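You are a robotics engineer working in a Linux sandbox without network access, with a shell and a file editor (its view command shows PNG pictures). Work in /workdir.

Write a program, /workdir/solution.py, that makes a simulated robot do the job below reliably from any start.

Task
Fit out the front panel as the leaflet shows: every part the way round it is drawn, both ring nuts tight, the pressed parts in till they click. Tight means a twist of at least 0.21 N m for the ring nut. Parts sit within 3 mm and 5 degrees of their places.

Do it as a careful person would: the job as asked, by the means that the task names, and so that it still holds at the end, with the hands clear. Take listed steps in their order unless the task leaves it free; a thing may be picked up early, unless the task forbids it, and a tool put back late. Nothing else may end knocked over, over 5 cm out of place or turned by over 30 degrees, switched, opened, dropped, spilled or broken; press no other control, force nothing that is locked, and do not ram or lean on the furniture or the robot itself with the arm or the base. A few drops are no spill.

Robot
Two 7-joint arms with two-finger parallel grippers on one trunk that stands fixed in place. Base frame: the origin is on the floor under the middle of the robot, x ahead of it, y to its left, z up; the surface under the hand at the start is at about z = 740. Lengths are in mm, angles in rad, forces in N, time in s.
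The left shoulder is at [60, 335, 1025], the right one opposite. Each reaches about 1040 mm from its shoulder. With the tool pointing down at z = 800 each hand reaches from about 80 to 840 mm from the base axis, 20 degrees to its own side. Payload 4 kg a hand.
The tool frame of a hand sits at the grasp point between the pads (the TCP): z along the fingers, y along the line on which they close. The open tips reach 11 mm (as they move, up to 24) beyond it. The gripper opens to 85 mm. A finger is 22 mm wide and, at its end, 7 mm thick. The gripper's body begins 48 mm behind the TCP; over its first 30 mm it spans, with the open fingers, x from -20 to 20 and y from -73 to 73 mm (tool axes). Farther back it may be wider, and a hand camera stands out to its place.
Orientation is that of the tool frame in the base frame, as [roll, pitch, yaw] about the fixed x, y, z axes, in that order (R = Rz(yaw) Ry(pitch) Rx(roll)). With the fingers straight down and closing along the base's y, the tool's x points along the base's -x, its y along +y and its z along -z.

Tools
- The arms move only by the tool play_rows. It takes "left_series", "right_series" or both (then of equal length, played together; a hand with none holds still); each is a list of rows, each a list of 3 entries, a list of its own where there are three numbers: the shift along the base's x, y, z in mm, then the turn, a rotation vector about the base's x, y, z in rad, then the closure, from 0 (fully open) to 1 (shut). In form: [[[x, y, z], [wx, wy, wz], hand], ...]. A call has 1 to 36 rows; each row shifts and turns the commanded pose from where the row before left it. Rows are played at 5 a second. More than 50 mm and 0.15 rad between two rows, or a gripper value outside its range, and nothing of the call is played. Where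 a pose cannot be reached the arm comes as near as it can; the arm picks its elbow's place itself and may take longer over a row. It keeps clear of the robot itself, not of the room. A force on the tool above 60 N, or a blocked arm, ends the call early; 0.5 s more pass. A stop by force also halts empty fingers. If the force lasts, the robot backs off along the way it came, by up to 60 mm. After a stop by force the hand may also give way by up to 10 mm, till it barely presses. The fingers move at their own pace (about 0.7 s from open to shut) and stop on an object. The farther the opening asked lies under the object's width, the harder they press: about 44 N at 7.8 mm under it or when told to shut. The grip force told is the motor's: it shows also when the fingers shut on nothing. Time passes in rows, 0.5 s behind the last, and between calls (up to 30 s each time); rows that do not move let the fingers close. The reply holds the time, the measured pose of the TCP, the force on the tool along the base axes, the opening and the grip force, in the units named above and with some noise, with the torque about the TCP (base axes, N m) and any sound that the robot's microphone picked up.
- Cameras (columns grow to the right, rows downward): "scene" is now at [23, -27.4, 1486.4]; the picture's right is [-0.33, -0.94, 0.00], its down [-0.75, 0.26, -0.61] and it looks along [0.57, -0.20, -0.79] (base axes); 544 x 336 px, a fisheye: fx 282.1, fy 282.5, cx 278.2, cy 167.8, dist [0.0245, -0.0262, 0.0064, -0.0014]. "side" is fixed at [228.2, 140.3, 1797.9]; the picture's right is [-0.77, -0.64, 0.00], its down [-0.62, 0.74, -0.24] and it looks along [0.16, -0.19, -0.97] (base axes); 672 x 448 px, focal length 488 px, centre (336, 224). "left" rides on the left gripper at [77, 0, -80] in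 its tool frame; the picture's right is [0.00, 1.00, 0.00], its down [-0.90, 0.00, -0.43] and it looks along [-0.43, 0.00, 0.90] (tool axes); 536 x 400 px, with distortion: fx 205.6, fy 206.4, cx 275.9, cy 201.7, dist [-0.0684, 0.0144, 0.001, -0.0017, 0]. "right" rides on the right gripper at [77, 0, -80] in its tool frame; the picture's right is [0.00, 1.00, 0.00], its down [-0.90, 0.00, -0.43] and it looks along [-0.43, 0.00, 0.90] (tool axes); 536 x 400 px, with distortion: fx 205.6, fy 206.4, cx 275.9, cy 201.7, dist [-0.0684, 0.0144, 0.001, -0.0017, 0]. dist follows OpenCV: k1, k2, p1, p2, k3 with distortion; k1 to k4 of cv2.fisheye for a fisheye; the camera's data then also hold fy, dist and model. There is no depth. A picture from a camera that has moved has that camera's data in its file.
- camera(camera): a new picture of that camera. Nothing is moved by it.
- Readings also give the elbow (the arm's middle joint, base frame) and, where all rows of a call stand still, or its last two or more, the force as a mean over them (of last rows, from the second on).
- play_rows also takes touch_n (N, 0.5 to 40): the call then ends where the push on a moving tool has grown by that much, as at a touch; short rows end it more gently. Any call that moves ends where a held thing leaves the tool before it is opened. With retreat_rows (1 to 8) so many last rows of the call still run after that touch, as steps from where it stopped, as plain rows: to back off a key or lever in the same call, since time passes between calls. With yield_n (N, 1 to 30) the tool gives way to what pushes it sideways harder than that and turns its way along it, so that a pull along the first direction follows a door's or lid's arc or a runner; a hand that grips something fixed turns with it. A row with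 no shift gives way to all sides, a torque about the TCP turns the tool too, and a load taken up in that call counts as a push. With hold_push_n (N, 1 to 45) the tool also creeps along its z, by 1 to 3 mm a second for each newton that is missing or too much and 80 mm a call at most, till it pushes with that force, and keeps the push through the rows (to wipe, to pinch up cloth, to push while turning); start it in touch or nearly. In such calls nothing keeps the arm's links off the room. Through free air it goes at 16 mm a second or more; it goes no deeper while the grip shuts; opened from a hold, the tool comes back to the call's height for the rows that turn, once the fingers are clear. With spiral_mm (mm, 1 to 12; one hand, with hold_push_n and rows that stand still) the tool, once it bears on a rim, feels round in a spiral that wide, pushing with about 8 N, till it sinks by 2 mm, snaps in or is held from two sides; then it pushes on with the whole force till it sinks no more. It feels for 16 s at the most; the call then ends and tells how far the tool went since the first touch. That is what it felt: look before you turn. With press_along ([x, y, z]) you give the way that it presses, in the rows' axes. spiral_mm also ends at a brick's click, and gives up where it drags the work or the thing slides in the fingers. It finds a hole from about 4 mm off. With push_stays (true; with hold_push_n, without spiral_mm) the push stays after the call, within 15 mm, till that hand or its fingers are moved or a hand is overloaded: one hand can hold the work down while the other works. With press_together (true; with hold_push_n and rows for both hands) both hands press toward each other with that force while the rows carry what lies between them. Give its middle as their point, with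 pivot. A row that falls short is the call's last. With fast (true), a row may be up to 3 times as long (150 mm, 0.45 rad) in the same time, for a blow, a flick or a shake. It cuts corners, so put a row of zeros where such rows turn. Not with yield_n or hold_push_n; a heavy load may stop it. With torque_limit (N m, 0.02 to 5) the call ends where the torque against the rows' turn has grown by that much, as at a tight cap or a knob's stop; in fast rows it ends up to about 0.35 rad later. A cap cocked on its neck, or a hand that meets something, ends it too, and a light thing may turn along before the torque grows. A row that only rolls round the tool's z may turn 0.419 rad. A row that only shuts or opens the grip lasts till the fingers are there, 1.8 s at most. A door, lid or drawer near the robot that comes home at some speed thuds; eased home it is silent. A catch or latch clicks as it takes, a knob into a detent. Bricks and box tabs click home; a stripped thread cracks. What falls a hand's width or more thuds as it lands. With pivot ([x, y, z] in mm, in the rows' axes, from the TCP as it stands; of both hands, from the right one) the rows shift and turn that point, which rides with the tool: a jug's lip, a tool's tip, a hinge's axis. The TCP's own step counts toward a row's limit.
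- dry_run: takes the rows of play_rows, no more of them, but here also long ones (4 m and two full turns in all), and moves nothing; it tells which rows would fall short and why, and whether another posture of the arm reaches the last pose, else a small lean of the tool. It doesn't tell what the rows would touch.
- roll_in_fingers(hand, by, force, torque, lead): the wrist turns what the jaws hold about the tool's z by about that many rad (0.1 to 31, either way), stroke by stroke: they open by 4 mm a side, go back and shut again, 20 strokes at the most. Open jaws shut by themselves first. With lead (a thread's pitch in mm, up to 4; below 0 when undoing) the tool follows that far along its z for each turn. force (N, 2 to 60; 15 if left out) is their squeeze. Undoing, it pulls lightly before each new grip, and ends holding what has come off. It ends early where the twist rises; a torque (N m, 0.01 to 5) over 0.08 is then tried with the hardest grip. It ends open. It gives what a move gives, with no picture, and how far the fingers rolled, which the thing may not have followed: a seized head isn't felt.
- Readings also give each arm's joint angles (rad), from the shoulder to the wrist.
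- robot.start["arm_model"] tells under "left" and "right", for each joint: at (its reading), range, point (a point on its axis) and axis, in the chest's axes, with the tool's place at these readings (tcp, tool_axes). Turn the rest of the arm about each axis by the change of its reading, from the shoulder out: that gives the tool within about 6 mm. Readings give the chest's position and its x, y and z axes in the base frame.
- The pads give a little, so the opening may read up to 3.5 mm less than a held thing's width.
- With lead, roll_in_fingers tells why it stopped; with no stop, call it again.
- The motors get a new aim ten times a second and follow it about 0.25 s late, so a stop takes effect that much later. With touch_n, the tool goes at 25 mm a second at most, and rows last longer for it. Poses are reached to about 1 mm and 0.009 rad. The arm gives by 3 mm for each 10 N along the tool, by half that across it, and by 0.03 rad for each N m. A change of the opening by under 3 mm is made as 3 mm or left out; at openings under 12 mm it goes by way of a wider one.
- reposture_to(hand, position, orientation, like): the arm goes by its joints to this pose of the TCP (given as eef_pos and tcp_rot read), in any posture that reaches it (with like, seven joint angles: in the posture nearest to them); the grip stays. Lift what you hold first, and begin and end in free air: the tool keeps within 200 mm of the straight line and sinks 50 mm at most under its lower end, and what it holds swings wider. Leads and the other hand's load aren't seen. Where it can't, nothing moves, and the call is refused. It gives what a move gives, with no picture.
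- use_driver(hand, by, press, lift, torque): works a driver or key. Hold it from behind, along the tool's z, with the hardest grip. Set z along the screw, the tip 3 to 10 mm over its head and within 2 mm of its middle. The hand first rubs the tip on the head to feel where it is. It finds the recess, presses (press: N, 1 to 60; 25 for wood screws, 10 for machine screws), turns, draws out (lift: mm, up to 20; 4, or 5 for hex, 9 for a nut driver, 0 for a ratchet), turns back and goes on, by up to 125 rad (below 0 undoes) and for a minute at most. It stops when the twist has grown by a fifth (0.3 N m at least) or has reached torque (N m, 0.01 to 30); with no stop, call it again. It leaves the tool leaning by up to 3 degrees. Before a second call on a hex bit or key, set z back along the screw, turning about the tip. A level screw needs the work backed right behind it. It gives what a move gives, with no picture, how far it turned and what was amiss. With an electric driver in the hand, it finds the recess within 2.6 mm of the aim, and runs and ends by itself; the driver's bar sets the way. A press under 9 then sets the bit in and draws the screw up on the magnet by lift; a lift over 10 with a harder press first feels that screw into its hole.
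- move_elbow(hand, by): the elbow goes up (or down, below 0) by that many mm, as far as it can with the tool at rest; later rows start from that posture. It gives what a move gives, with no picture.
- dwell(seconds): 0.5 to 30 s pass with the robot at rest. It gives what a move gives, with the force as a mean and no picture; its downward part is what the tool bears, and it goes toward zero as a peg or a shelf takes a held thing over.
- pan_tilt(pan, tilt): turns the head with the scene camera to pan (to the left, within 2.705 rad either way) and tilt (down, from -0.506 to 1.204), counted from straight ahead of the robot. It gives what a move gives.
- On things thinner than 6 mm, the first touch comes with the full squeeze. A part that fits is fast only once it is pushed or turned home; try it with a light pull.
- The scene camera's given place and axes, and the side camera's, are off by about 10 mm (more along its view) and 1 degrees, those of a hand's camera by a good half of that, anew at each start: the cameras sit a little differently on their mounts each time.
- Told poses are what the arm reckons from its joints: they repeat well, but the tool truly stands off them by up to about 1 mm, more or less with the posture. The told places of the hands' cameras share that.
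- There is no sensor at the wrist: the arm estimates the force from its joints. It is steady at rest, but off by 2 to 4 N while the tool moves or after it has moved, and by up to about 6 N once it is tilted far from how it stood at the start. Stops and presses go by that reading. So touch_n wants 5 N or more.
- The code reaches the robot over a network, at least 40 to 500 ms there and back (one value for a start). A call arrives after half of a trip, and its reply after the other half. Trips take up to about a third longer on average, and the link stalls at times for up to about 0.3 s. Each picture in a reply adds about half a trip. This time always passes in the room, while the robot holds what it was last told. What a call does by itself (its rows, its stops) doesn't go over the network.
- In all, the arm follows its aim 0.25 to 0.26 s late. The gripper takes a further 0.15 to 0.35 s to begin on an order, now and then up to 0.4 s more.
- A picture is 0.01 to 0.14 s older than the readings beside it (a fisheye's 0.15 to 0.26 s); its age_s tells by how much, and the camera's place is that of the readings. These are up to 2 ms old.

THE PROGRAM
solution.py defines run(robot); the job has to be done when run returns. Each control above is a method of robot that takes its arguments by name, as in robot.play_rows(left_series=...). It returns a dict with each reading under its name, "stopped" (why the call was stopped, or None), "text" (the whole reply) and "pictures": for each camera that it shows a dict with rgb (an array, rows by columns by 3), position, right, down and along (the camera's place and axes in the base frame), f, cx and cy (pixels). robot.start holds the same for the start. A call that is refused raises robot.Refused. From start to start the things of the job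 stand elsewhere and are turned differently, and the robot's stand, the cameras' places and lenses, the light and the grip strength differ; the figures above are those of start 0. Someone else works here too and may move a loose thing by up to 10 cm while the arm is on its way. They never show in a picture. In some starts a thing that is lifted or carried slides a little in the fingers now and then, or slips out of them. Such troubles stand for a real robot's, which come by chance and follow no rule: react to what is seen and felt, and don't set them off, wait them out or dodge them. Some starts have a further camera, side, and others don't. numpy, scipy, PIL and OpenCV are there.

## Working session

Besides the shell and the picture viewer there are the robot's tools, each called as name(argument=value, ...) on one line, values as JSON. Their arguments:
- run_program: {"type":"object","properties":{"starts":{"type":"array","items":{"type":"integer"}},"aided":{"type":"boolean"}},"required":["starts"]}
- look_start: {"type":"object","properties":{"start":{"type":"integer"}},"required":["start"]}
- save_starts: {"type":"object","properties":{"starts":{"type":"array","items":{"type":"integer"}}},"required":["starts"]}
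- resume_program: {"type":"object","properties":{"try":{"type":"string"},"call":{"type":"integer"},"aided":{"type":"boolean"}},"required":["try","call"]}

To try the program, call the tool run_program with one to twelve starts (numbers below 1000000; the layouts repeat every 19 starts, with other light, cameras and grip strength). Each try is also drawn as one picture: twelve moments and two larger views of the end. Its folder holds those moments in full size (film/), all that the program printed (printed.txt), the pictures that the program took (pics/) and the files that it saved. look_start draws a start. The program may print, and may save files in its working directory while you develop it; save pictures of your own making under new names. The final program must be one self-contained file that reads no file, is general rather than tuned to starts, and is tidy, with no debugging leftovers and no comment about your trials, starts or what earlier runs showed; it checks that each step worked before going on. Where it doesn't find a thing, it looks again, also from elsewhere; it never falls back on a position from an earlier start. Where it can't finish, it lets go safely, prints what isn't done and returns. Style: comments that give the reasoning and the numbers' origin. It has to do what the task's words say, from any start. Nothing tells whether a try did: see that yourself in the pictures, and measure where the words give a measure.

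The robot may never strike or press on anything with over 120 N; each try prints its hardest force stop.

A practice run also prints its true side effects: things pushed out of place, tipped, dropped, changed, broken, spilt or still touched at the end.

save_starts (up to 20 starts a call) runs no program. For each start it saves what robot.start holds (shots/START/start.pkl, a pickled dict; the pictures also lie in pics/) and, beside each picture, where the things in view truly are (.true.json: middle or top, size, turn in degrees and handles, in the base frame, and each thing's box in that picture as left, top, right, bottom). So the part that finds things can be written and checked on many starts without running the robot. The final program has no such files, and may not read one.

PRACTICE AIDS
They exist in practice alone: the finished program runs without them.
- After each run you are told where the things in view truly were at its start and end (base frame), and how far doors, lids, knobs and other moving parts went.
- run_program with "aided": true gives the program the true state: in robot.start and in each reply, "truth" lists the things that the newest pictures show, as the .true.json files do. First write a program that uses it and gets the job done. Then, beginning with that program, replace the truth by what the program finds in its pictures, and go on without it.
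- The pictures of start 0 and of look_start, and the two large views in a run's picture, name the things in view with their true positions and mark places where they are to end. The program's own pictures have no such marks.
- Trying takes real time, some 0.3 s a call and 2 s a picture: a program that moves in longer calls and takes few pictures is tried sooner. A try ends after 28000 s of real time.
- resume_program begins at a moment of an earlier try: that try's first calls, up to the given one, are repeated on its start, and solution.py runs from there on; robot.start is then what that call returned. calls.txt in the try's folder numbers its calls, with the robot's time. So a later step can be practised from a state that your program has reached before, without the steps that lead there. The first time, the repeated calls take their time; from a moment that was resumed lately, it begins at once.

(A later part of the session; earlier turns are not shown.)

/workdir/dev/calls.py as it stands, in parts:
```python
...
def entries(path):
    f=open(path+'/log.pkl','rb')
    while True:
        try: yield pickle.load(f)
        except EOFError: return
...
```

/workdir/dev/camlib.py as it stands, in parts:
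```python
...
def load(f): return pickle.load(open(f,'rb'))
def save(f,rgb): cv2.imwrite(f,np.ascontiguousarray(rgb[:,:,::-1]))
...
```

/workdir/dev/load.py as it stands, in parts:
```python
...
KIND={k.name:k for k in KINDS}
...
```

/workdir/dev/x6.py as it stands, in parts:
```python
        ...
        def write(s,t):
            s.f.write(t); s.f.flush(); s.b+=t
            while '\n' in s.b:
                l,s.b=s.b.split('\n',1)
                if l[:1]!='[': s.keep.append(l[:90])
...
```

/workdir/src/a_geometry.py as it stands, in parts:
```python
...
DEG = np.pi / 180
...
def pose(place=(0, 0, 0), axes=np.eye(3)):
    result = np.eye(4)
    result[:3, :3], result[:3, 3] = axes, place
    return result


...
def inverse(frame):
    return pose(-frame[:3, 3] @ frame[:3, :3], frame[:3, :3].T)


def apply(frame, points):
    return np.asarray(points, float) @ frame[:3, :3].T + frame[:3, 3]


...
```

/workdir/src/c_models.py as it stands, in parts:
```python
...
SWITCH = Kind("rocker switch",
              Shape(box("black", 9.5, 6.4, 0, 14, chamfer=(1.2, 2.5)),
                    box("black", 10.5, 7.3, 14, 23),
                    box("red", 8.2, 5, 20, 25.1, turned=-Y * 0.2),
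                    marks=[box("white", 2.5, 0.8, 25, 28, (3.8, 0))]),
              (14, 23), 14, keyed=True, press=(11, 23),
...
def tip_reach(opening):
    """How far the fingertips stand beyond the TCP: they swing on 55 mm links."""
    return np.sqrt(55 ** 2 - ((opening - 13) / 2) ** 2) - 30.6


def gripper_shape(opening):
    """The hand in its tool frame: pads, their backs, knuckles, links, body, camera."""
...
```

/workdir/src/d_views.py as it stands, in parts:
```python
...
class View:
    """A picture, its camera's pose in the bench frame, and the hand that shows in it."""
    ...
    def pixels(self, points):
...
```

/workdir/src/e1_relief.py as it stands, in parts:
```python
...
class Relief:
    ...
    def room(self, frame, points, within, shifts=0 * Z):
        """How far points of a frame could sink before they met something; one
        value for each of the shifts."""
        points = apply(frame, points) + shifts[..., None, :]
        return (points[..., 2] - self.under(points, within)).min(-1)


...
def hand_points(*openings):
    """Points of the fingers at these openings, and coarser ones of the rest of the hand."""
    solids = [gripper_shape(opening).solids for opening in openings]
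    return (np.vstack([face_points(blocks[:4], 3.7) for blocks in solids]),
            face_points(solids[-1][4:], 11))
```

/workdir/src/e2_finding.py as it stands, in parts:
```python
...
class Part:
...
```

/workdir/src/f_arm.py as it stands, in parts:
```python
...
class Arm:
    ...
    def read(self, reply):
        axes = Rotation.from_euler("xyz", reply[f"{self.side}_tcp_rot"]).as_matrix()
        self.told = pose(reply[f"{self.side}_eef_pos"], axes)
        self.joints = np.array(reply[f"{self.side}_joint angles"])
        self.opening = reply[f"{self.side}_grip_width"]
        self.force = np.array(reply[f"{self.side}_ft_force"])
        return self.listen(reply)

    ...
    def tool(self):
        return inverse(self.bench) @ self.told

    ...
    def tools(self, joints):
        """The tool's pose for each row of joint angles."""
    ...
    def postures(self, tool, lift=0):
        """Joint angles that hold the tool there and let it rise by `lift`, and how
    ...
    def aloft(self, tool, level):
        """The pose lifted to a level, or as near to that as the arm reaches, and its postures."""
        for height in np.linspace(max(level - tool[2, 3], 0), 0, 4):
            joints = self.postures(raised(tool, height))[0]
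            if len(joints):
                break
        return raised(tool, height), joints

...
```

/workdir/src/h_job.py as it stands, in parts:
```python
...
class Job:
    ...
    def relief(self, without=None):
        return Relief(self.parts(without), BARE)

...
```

```bash
cd /workdir; sed -n '/see pointer/,$p' runs/014_start0/trace.txt | cut -c1-170 | head -30; sed -i 's/if name==.refused.: print(.refused.,k,rep\[.text.\]); continue/if name=="refused": print("refused",k["hand"],np.array(k["position"]),np.round(k["like"],2).tolist()); continue/' dev/calls.py;  python dev/calls.py runs/014_start0 655 659 j | cut -c1-200; python dev/calls.py runs/014_start0 683 685 j | cut -c1-200; python dev/calls.py runs/014_start0 713 720 j | cut -c1-200
```

```text
[2250  366 c987] see pointer knob at [-40.7 107.   -0.1] tilt 0 yaw 30.8 b 0.62 TRUE d[1.5 1.1 0.8] tilt 0 yaw 29.0
[2250  367 c987]   fit r  o30 15/44>15/13 drop 0.0 cost 0.24 
[2285  367 c997]   picked: refit [ 0.2  0.1 -0. ] w 19.7/20.4
[2285  368 c1001]   held d [-0.5  0.2 -0.1] turn [ 0.3 -0.6  1.7] reg [-1.  -0.2  0.3] 46  TRUE d[1.1 0.9 1.5] tilt 1 yaw -1.0
[2285  368 c1005]   let go at [ 0.1 -0.   2. ] F [-0.9  1.9  2.1]
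[2305  371 c1015] see pointer knob at [40.5 41.9 37.6] tilt 0 yaw 0.1 b 0.51 TRUE d[ 0.8 -0.1  0.5] tilt 0 yaw 1.0
[2331  371 c1026]   pressed 10:54.3 15:54.2 20:54.1 25:52.9*
[2338  378 c1035] see pointer knob at [  54.6 -351.6   -6.2] tilt 180 yaw -65.5 b 0.57 TRUE d[0.6 0.4 0.8] tilt 180 yaw 47.0
[2338  381 c1035]   lay r  o30 55/-67>35/-60 drop 2.8 cost 1.66 [  54. -268.]
[2377  381 c1046]   picked: refit [ 0.   0.3 -0. ] w 18.7/20.4
REFUSED reposture_to it found no way there; nothing moved
REFUSED reposture_to it found no way there; nothing moved
pointer knob: a move was refused: it found no way there; nothing moved; looking again
[2377  381 c1052]   let go at [  0.1 -83.1  -7.4] F [-1.7  1.8  0.5]
[2416  389 c1065] see pointer knob at [  54.6 -351.8   -6.2] tilt 180 yaw -97.0 b 0.53 TRUE d[ 0.6  0.2 -0.2] tilt 180 yaw 47.0
[2416  393 c1065]   lay r  o30 55/41>35/90 drop 1.8 cost 1.73 [  50. -251.]
[2454  393 c1077]   picked: refit [ 0.1 -0.2 -0. ] w 20.4/20.4
pointer knob: there is no clear way for the hand; looking again
[2454  393 c1078]   let go at [   5.1 -101.    43. ] F [-2.4  1.3 -1. ]
pointer knob: there is no clear way for the hand; looking again
pointer knob: there is no clear way for the hand; looking again
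pointer knob: there is no clear way for the hand; looking again
pointer knob: there is no clear way for the hand; looking again
pointer knob: there is no clear way for the hand; looking again
pointer knob: there is no clear way for the hand; looking again
pointer knob: there is no clear way for the hand; looking again
pointer knob: there is no clear way for the hand; looking again
pointer knob: there is no clear way for the hand; looking again
pointer knob: there is no clear way for the hand; looking again
pointer knob: there is no clear way for the hand; looking again
655 play_r r 1x[0. 0. 0.] c1.00 {} -> [ 491.5 -198.6  782.2] F [ 0.1 -0.8  1.6] w 11.9   [0.4, 0.71, -0.11, 2.41, -0.58, -0.66, 0.12] 
656 play_r r 8x[-0.  -0.   3.8] c1.00 {} -> [ 491.5 -198.   812.1] F [0.  0.1 2.2] w 11.9   [0.44, 0.6, -0.07, 2.41, -0.65, -0.55, 0.19] 
657 play_r r 7x[ 0.   0.  18.9] c1.00 {} -> [ 491.4 -197.7  944.5] F [0.6 0.6 2.3] w 11.9   [0.85, 0.2, 0.42, 2.28, -2.0, -0.21, 1.61] 
refused right [568.3 -87.1 873.2] [0.04, 0.81, -0.17, 1.59, -0.68, 0.78, -0.62]
refused right [ 593.  -127.7 1066.1] [0.93, 0.24, 0.82, 2.01, -1.44, 0.42, 0.19]
658 play_r r 5x[0. 0. 4.] c1.00 {} -> [ 490.8 -198.2  965.2] F [-1.1  0.2  0.5] w 11.9   [0.77, 0.14, 0.31, 2.24, -2.19, -0.29, 1.81] 
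659 repost r  -> [ 487.9 -237.7  892.4] F [-0.9  0.6 -0.2] w 11.9   [0.52, 0.35, -0.0, 2.31, -1.57, -0.44, 1.16] 
683 play_r r 8x[ 0.  -0.   3.8] c1.00 {} -> [ 490.3 -197.6  811.3] F [0.  0.3 1.7] w 12.2   [0.2, 0.65, -0.39, 2.4, -0.84, -0.69, -2.71] 
684 play_r r 5x[ 0.   0.  18.6] c1.00 {} -> [ 490.1 -198.2  904.3] F [-2.1  0.   1.3] w 12.2   [0.3, 0.31, -0.23, 2.33, -1.37, -0.37, -2.17] 
refused right [589.  -27.1 866.2] [-0.04, 0.95, -0.39, 1.42, -0.59, 0.83, 0.5]
refused right [ 562.  -156.3  964.8] [0.57, 0.31, 0.4, 2.04, -1.02, 0.32, -2.33]
685 play_r r 5x[0. 0. 4.] c1.00 {} -> [ 490.9 -197.3  924.6] F [-1.1 -0.7  1.8] w 12.2   [0.31, 0.26, -0.22, 2.3, -1.6, -0.35, -1.94] 
713 play_r l 8x[ 0.  -0.   3.8] c1.00 {} -> [ 489.6 -198.3  811.8] F [-1.5  0.5 -1.2] w 11.9   [0.99, 1.03, -0.38, 1.37, 1.41, 1.03, -2.12] 
714 play_r l 3x[ 0.   0.  14.4] c1.00 {} -> [ 490.  -198.3  855.2] F [-1.4  0.4 -1.7] w 11.9   [0.98, 0.96, -0.4, 1.36, 1.35, 1.06, -2.04] 
refused left [ 564.  -125.5  854.9] [0.96, 1.26, -0.37, 0.6, 1.08, 1.64, 1.12]
715 repost l  -> [575.1 112.2 996.3] F [-1.6  0.  -0.8] w 11.9   [1.02, 0.73, 0.28, 1.41, 0.81, 1.28, -2.24] 
716 repost l  -> [ 475.8  312.8 1096.7] F [ 0.4  0.4 -2.1] w 11.9   [1.07, 0.5, 0.96, 1.45, 0.27, 1.49, -2.44] 
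717 repost l  -> [ 389.8  370.4 1155.4] F [ 0.1  0.8 -0.7] w 11.9   [1.2, 0.29, 1.76, 1.49, -0.28, 1.7, -2.61] 
718 repost l  -> [ 497.9  250.3 1142. ] F [-0.4  0.   0.2] w 11.9   [1.12, 0.6, 1.09, 1.18, 0.13, 1.67, -1.36] 
719 repost l  -> [ 577.3   50.2 1029.1] F [-2.4  0.6 -1.7] w 11.9   [1.06, 0.93, 0.47, 0.88, 0.52, 1.63, -0.09] 
720 repost l  -> [ 564.5 -125.6  854.9] F [-2.3  0.9 -1.6] w 11.9   [1.0, 1.25, -0.19, 0.6, 0.93, 1.6, 1.16] 
```

```bash
cd /workdir; python dev/calls.py runs/014_start2 443 450 j | cut -c1-230; python dev/calls.py runs/014_start2 464 468 j | cut -c1-230;  python dev/calls.py runs/014_start2 517 523 j | cut -c1-230; grep -B3 -A2 REFUSED runs/014_start12/trace.txt | cut -c1-150
```

```text
443 play_r l 1x[ 0.3 -0.1 -9.3] c0.00 {} -> [421.  314.7 826.2] F [ 0.9 -0.5  1.7] w 85.2   [-0.51, 0.81, -0.51, 1.7, 0.03, 1.12, 2.41] 
444 play_r l 1x[0. 0. 0.] c0.69 {} -> [421.2 314.5 825. ] F [ 0.4 -1.1  1.7] w 26.4   [-0.51, 0.81, -0.51, 1.7, 0.04, 1.12, 2.41] 
445 camera {'camera': 'left'} 
446 play_r l 9x[-0.  -0.  -2.8] c0.69 {'touch_n': 7} -> [421.2 314.1 800.4] F [ 0.9 -1.5  2. ] w 26.4   [-0.5, 0.86, -0.5, 1.72, 0.06, 1.05, 2.42] 
447 play_r l 5x[-0.   0.  -1.8] c0.69 {'touch_n': 7} -> [421.2 313.9 791.4] F [ 0.4 -0.9  2.2] w 26.4   [-0.5, 0.87, -0.49, 1.72, 0.06, 1.03, 2.42] 
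448 play_r l 4x[-0.   0.1 -1.5] c0.69 {'touch_n': 7} -> [421.  314.2 789.8] F [ 0.4 -0.3  3.4] w 26.4  stopped in row 4 (left hand): the force on the tool changed by as much [-0.51, 0.88, -0.5, 1.72, 0.06, 1.03, 2.43] 
449 play_r l 1x[ 0.  -0.   0.8] c0.69 {} -> [421.1 314.2 790.5] F [ 0.4 -0.2  2.4] w 26.4   [-0.51, 0.88, -0.5, 1.72, 0.06, 1.03, 2.43] 
450 play_r l 5x[0. 0. 8.] c0.69 {} -> [421.5 314.3 830.9] F [-0.6 -1.4  2.1] w 26.4   [-0.52, 0.8, -0.52, 1.7, 0.04, 1.12, 2.42] 
464 camera {'camera': 'left'} 
465 play_r l 9x[-0.   0.  -2.9] c0.69 {'touch_n': 7} -> [425.3 318.4 796.5] F [ 0.6 -1.   1.9] w 25.6   [-0.34, 0.82, -0.22, 1.71, -0.16, 1.07, -0.52] 
466 play_r l 4x[-0.1  0.1 -1.9] c0.69 {'touch_n': 7} -> [425.  319.4 789.3] F [ 1.7 -1.1  2.1] w 25.6   [-0.34, 0.83, -0.22, 1.71, -0.16, 1.05, -0.51] 
467 play_r l 5x[-0.  -0.1 -1.2] c0.69 {'touch_n': 7} -> [426.2 318.7 786.5] F [ 3.4 -0.8  3. ] w 25.6  stopped in row 5 (left hand): the force on the tool changed by as much [-0.35, 0.83, -0.23, 1.72, -0.14, 1.03, -0.53] 
468 play_r l 1x[ 0.  -0.   0.8] c0.69 {} -> [425.7 318.5 786.9] F [ 3.8 -1.3  3.3] w 25.6   [-0.34, 0.83, -0.21, 1.72, -0.16, 1.03, -0.51] 
517 play_r l 1x[0. 0. 0.] c0.69 {} -> [416.7 310.1 824. ] F [ 0.4 -0.7  1.9] w 26.4   [-0.21, 0.5, -0.35, 2.1, 0.3, 0.58, -1.13] 
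518 camera {'camera': 'left'} 
519 play_r l 9x[-0.  -0.  -2.9] c0.69 {'touch_n': 7} -> [416.3 310.1 797.2] F [-0.4  0.9  1.6] w 26.0   [-0.18, 0.56, -0.3, 2.13, 0.34, 0.5, -1.16] 
520 play_r l 4x[ 0.1 -0.  -1.8] c0.69 {'touch_n': 7} -> [416.6 310.1 790.6] F [0.1 0.7 1. ] w 26.0   [-0.15, 0.58, -0.28, 2.13, 0.35, 0.48, -1.18] 
521 play_r l 5x[-0.  -0.  -1.3] c0.69 {'touch_n': 7} -> [416.9 310.2 788.8] F [-0.4  0.2  2.4] w 26.4  stopped in row 5 (left hand): the force on the tool changed by as much [-0.16, 0.58, -0.29, 2.13, 0.35, 0.47, -1.17] 
522 play_r l 1x[ 0.  -0.   0.8] c0.69 {} -> [417.  310.2 789.8] F [0.3 0.2 1.4] w 26.0   [-0.16, 0.58, -0.29, 2.13, 0.35, 0.48, -1.17] 
523 play_r l 5x[0. 0. 8.] c0.69 {} -> [416.8 309.8 829.3] F [0.5 0.7 2. ] w 26.0   [-0.21, 0.49, -0.35, 2.1, 0.28, 0.6, -1.11] 
[1099  241 c490] see rocker switch at [-168.4   38.2    7.3] tilt 85 yaw -55.1 b 0.73 TRUE d[-0.4 -0.8  0.3] tilt 85 yaw -55.0
[1099  241 c490]   stand l  o31 30/35>55/-90 drop 0.0 cost 2.99 [ 70. 140.]
[1127  242 c500]   picked: refit [-0.1 -0.1  0. ] w 20.9/21.0
REFUSED reposture_to it found no way there; nothing moved
[1127  242 c507]   held d [-0.2  0.1 -0. ] turn [ 0.7 -0.4  0.6] reg [0. 0. 0.] 183  TRUE d[-0.8 -0.3  0.9] tilt 0 yaw 180.0
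[1127  242 c508]   let go at [0.2 0.3 0.6] F [2.  0.6 4.3]
--
[1470  306 c689] see yellow lamp at [ 71.  131.5   6.5] tilt 90 yaw 29.6 b 0.74 TRUE d[ 1.  -1.5  0.5] tilt 90 yaw 119.0
[1470  306 c689]   fit l  o23 45/-60>45/-124 drop 9.5 cost 2.88 
[1508  307 c699]   picked: refit [ 0.2  0.1 -0. ] w 12.3/13.0
REFUSED reposture_to it found no way there; nothing moved
REFUSED reposture_to it found no way there; nothing moved
yellow lamp: a move was refused: it found no way there; nothing moved; looking again
[1508  307 c705]   let go at [ -2.  171.3  -5.9] F [1.6 0.8 3.2]
[1538  315 c716] see yellow lamp at [ 71.5 131.2   6.4] tilt 90 yaw -149.6 b 0.74 TRUE d[ 0.5 -1.8  0.4] tilt 90 yaw 120.0
[1538  315 c716]   fit l  o23 37/120>53/44 drop 9.0 cost 3.03 
[1569  315 c728]   picked: refit [ 0.4 -0.3  0. ] w 12.3/13.0
REFUSED reposture_to it found no way there; nothing moved
[1569  316 c737]   held d [-1.   0.  -0.2] turn [ 0.2 -1.5 -0.1] reg [-0.7  0.4 -0.3] 50  TRUE d[ 0.6 -1.2 -1.2] tilt 0 yaw -31.0
[1569  316 c741]   let go at [ 0. -0.  9.] F [-1.3  1.1  3. ]
```

```bash
cd /workdir; python dev/calls.py runs/014_start0 1046 1050 j | cut -c1-200;  python dev/calls.py runs/014_start0 1068 1079 j | cut -c1-200; cat >> dev/load.py <<'EOF'
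class Fake:
    def __init__(s,st): s.start=st
def state_at(run,call):
    """job with arms as after that call, and the last view note before it"""
    from calls import entries
    n=0; note=None; pic=None
    for name,k,r in entries(run):
        if name=='start': job=Job(Fake(r)); continue
        if name=='note':
            if k=='cal':
                a=job.arms[r['side']=='right']; a.bench=a.calibrated=r['bench']; a.mount=r['mount']
            if k=='view': note=r; note['picture']=pic; note['call']=n
            continue
        if name=='refused': continue
        if n==call: break
        n+=1
        if name=='camera': pic=list(r['pictures'].values())[0]
        elif 'left_eef_pos' in r:
            for a in job.arms: a.read(r)
    parts=[Part(KIND[nm],f) for nm,f in note['parts']]; job.fitted=parts[:note['step']]; job.loose=parts[note['step']:]
    return job,note
def notes(run):
    from calls import entries
    n=0
    for name,k,r in entries(run):
        if name=='note':
            if k=='view': r.update(picture=last['pictures'][r['side']],truth=last.get('truth'),call=n); yield r
        elif name not in('start','refused'): n+=1; last=r
def view_from(note): return View(note['picture'],note['frame'],[(gripper_shape(note['opening']),note['tool'])])
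def parts_from(note): return [Part(KIND[nm],f) for nm,f in note['parts']]
EOF
cat > dev/t22.py <<'EOF'
exec(open('dev/load.py').read())
job,note=state_at('runs/014_start2',518); save('v/a.png',cv2.resize(note['picture']['rgb'][60:360,120:440],None,fx=2,fy=2,interpolation=cv2.INTER_CUBIC))
job,note=state_at('runs/014_start0',1077); arm=job.arms[1]; rel=job.relief(); pts=np.vstack(hand_points(20)); here=arm.tool
print(here,arm.joints,rel.room(here,pts,16),apply(here,pts).min(0))
o,c=arm.postures(arm.home); print(o[c.argmin()])
for level in (0,100,190,330):
    st=arm.aloft(here,level)[0]; J=np.linspace(arm.joints,o[c.argmin()],13); P=arm.tools(J); off=(st-P[0])[:3,3]
    print(level,st[2,3].round(),off,[(int(rel.room(pose(off*a)@t,pts,16)),int(apply(pose(off*a)@t,pts)[:,1].min())) for a,t in zip(np.linspace(1,0,13),P)])
EOF
OMP_NUM_THREADS=1 python dev/t22.py
```

```text
1046 play_r r 8x[0.  0.  3.7] c1.00 {} -> [ 547.3 -397.4  794.6] F [-1.6  1.9  0.4] w 18.7   [0.28, 0.95, -0.18, 1.95, -1.67, -1.11, 0.29] 
1047 play_r r 15x[ 0.   0.  19.3] c1.00 {} -> [ 547.2 -398.  1084.7] F [-0.2  2.2  1.7] w 18.7   [0.19, 0.37, -0.29, 1.73, -2.04, -1.36, 1.09] 
1048 repost r  -> [ 715.4 -254.2  984.4] F [-1.4  2.2  0.9] w 18.7   [-0.18, 0.64, -0.69, 1.54, -2.03, -0.77, 0.88] 
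refused right [ 765.  -159.1  992.7] [-0.04, 0.88, -0.2, 1.48, -0.98, 0.31, -0.29]
refused right [ 761.9 -161.5 1124.4] [0.46, 0.47, 0.48, 1.5, -1.17, 0.46, -0.87]
1049 play_r r 5x[0. 0. 4.] c1.00 {} -> [ 715.3 -254.1 1005. ] F [-1.5  1.8  1. ] w 18.7   [-0.19, 0.62, -0.71, 1.5, -2.07, -0.81, 0.94] 
1050 repost r  -> [ 546.9 -398.2  834.6] F [-1.6  2.9 -0.1] w 18.7   [0.26, 0.85, -0.2, 1.96, -1.71, -1.14, 0.38] 
1068 repost r  -> [ 630.6 -550.2  835.6] F [-1.5  0.1  2.3] w 85.3   [-0.59, 0.71, -0.07, 1.92, 1.18, -0.32, -0.61] 
1069 repost r  -> [ 541.2 -421.7  854. ] F [-1.8  0.4 -0.1] w 85.3   [-0.74, 0.76, -0.01, 2.07, 1.67, -0.95, -0.39] 
1070 play_r r 3x[  0.    0.1 -16.7] c0.00 {} -> [ 541.4 -421.3  803.9] F [0.  0.3 0. ] w 85.3   [-0.74, 0.89, -0.02, 2.06, 1.58, -0.93, -0.23] 
1071 play_r r 1x[0. 0. 0.] c0.65 {} -> [ 541.3 -421.   804.4] F [-0.4  0.5  0.4] w 29.6   [-0.75, 0.89, -0.02, 2.06, 1.59, -0.93, -0.24] 
1072 camera {'camera': 'right'} 
1073 play_r r 9x[ 0.1 -0.1 -3. ] c0.65 {'touch_n': 7} -> [ 542.  -421.7  777.6] F [ 0.2 -0.1  0.1] w 29.6   [-0.74, 0.96, -0.02, 2.01, 1.61, -0.94, -0.22] 
1074 play_r r 4x[-0.  -0.1 -2. ] c0.65 {'touch_n': 7} -> [ 541.8 -422.2  769.1] F [-0.6 -0.1  0.2] w 29.6   [-0.75, 0.99, -0.02, 2.0, 1.61, -0.94, -0.19] 
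1075 play_r r 4x[ 0.   0.  -1.3] c0.65 {'touch_n': 7} -> [ 541.8 -422.7  764.3] F [-0.1  0.1 -0.1] w 29.6   [-0.75, 1.0, -0.02, 1.99, 1.61, -0.94, -0.18] 
1076 play_r r 1x[0. 0. 0.] c1.00 {} -> [ 541.8 -422.7  764.6] F [-0.1 -0.2  0.4] w 20.4   [-0.75, 1.0, -0.02, 1.99, 1.61, -0.94, -0.18] 
1077 play_r r 8x[ 0.  -0.   3.8] c1.00 {} -> [ 542.2 -422.3  794.7] F [-1.5  1.4 -0.6] w 20.4   [-0.75, 0.92, -0.02, 2.01, 1.65, -0.95, -0.26] 
1078 play_r r 5x[0. 0. 4.] c1.00 {} -> [ 542.1 -422.4  814.3] F [-2.4  1.3 -1. ] w 20.4   [-0.74, 0.87, -0.02, 2.02, 1.68, -0.95, -0.31] 
1079 play_r r 1x[0. 0. 0.] c0.70 {} -> [ 542.2 -422.4  814.2] F [-2.4  1.1 -1. ] w 25.2   [-0.74, 0.87, -0.02, 2.02, 1.68, -0.95, -0.31] Traceback (most recent call last):
  File "/workdir/dev/t22.py", line 2, in <module>
    job,note=state_at('runs/014_start2',518); save('v/a.png',cv2.resize(note['picture']['rgb'][60:360,120:440],None,fx=2,fy=2,interpolation=cv2.INTER_CUBIC))
                                                                        ~~~~~~~~~~~~~~~~~~~~~~^^^^^^^^^^^^^^^^
IndexError: too many indices for array: array is 1-dimensional, but 2 were indexed
```

View /workdir/v/a.png

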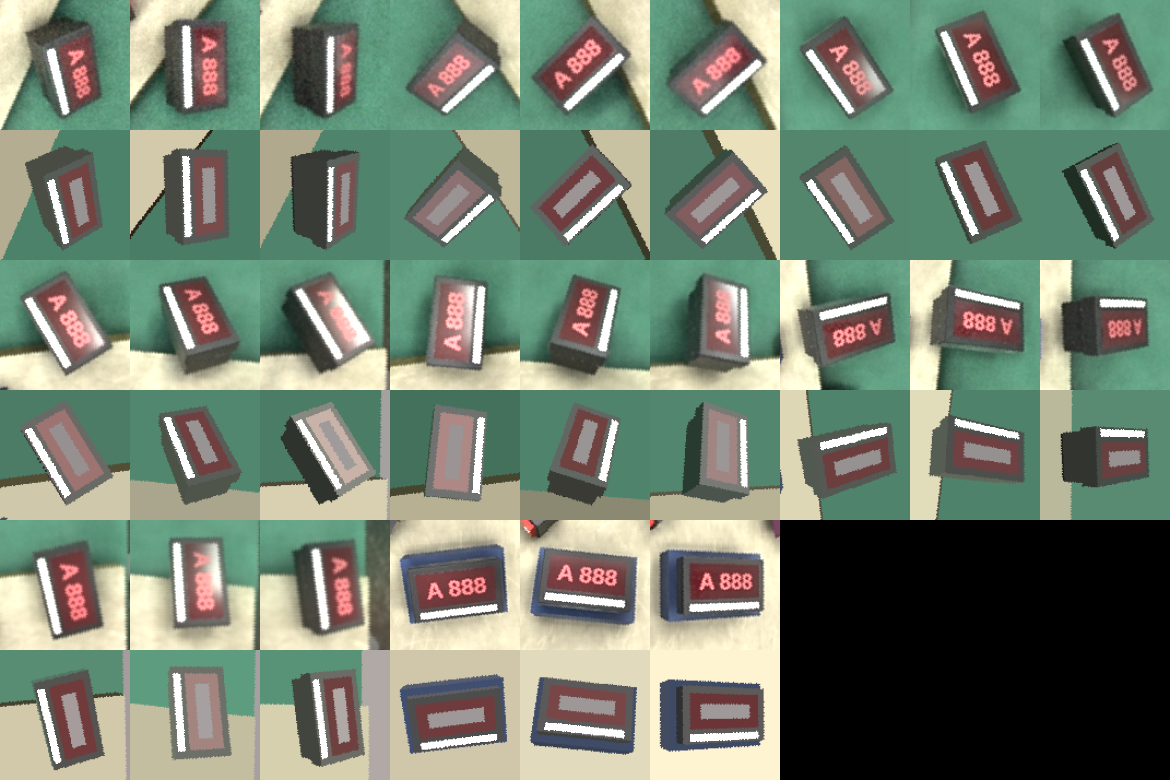

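```bash
cd /workdir; python - <<'EOF'
s=open('dev/load.py').read()
s=s.replace("note['picture']=pic;","note['picture']=unpack(pic);").replace("r.update(picture=last['pictures'][r['side']],","r.update(picture=unpack(last['pictures'][r['side']]),")
s=s.replace("class Fake:","def unpack(p): return {**p,'rgb':cv2.imdecode(p['rgb'],1)}\nclass Fake:")
open('dev/load.py','w').write(s)
EOF
OMP_NUM_THREADS=1 python dev/t22.py | cut -c1-250
```

```text
[[   0.4    0.7    0.6   43.9]
 [   0.4   -0.7    0.6 -362.6]
 [   0.8    0.    -0.6   40.4]
 [   0.     0.     0.     1. ]] [-0.7  0.9 -0.   2.   1.6 -0.9 -0.3] -1302.7170611453232 [-199.9 -596.6   17.4]
[-1.2  0.5 -1.9  1.5  0.5  1.8  2.6]
0 40.0 [0.6 1.3 0.2] [(-1302, -596), (32, -589), (47, -576), (71, -558), (102, -537), (136, -531), (169, -527), (203, -513), (237, -490), (273, -459), (298, -433), (336, -403), (376, -374)]
100 100.0 [ 0.6  1.3 59.8] [(-1242, -596), (87, -589), (96, -576), (116, -558), (142, -537), (171, -531), (199, -527), (227, -513), (257, -490), (288, -459), (307, -433), (341, -403), (376, -374)]
190 190.0 [  0.6   1.3 149.8] [(-1152, -596), (169, -589), (171, -576), (183, -558), (202, -537), (224, -531), (244, -527), (265, -513), (287, -490), (311, -459), (322, -433), (349, -403), (376, -374)]
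330 330.0 [  0.6   1.3 289.8] [(-1012, -596), (298, -589), (288, -576), (288, -558), (295, -537), (305, -531), (314, -527), (323, -513), (334, -490), (346, -459), (346, -433), (361, -403), (376, -374)]
```

View /workdir/v/a.png

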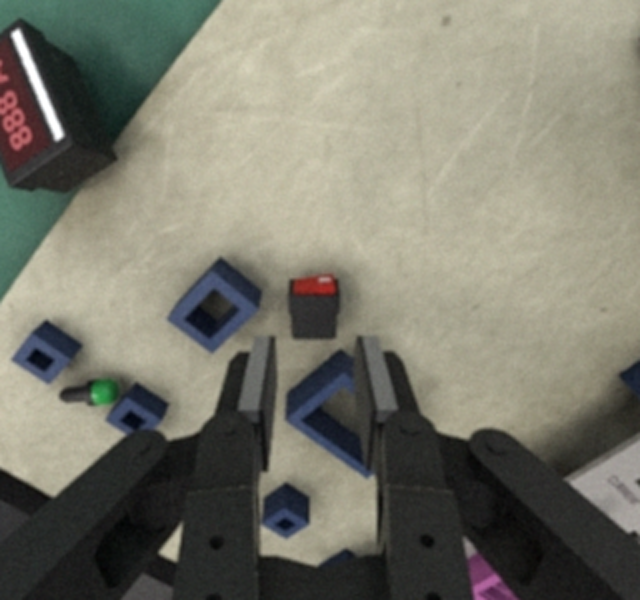

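```bash
cd /workdir; cat > dev/t22.py <<'EOF'
exec(open('dev/load.py').read())
from calls import entries
run='runs/014_start2'; n=0; hits=[]
for name,k,r in entries(run):
    if name in('note','start','refused'): continue
    n+=1
    if 440<n<580 and name=='play_rows' and r['stopped']: hits.append((n,'left' if 'left_series' in k else 'right'))
for n,side in hits:
    job,note=state_at(run,n); arm=job.arms[side=='right']; T=inverse(arm.tool); gap=arm.opening/2; tip=tip_reach(arm.opening)
    out=[]
    for nm,c in (('sw',(4.9,238.2,16)),('me',(8.4,192.9,19))):
        p=apply(T,c); out.append('%s x %.1f beyond gap %.1f above tip %.1f'%(nm,p[0],abs(p[1])-gap,tip-p[2]))
    sw=[p for p in job.loose if p.kind is SWITCH][0]; q=apply(T,sw.kind.shape.points@sw.frame[:3,:3].T+sw.frame[:3,3])
    print(n,side,'tilt %.0f'%(np.arccos(-arm.tool[2,2])/DEG),out,'part y',q[:,1].min().round(1),q[:,1].max().round(1),'gap',gap,'tip z %.1f'%(apply(arm.tool,(0,0,tip))[2]))
EOF
OMP_NUM_THREADS=1 python dev/t22.py | cut -c1-250
```

```text
448 left tilt 30 ['sw x -6.6 beyond gap 9.4 above tip 6.0', 'me x 19.8 beyond gap -0.7 above tip -6.1'] part y -10.2 11.0 gap 13.2 tip z 14.3
467 left tilt 30 ['sw x -0.8 beyond gap 10.2 above tip 5.5', 'me x -28.0 beyond gap -1.3 above tip -6.4'] part y -11.3 9.8 gap 12.8 tip z 10.8
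487 left tilt 55 ['sw x -6.2 beyond gap 9.8 above tip 5.8', 'me x 13.0 beyond gap -0.5 above tip -16.2'] part y -10.5 10.6 gap 12.8 tip z 17.7
504 left tilt 16 ['sw x -5.2 beyond gap 10.4 above tip 5.7', 'me x 22.0 beyond gap -1.1 above tip 16.5'] part y -9.6 11.5 gap 12.8 tip z 9.1
521 left tilt 0 ['sw x 2.5 beyond gap 9.3 above tip 6.0', 'me x -26.6 beyond gap -0.8 above tip 8.9'] part y -10.7 10.3 gap 13.2 tip z 10.0
543 right tilt 15 ['sw x -3.2 beyond gap 8.9 above tip 5.4', 'me x -30.4 beyond gap 0.1 above tip 15.7'] part y -9.8 11.2 gap 13.0 tip z 11.6
567 right tilt 15 ['sw x 5.5 beyond gap 8.4 above tip 6.0', 'me x 33.2 beyond gap 0.1 above tip 16.6'] part y -11.5 9.6 gap 13.0 tip z 11.6
```

```bash
cd /workdir; cat > dev/t22.py <<'EOF'
exec(open('dev/load.py').read())
ims=[]
ns=[n for n in notes('runs/014_start2') if n['why']=='pick']
for n in (ns[0],[n for n in ns if n['call']==518][0]):
    v=view_from(n); S=5; im=cv2.resize(n['picture']['rgb'],None,fx=S,fy=S,interpolation=cv2.INTER_CUBIC); im=np.uint8(255*(im/255.)**0.6)
    gap=n['opening']/2; tip=tip_reach(n['opening']); print(n['opening'])
    for x,col in ((9,(255,0,0)),):
      for y in (0,7.5,13,20,32):
        for z in (0,6,14,24,36):
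            p=(v.pixels(apply(n['tool'],(x,gap+y,tip-z)))+.5)*S; cv2.circle(im,tuple(int(a) for a in p),3,col,-1)
    c=(v.pixels(apply(n['tool'],(9,gap+10,tip-20)))*S).astype(int); ims.append(im[c[1]-220:c[1]+220,c[0]-250:c[0]+250])
save('v/a.png',np.hstack(ims))
EOF
OMP_NUM_THREADS=1 python dev/t22.py | cut -c1-250
```

```text
40.4
26.4
```

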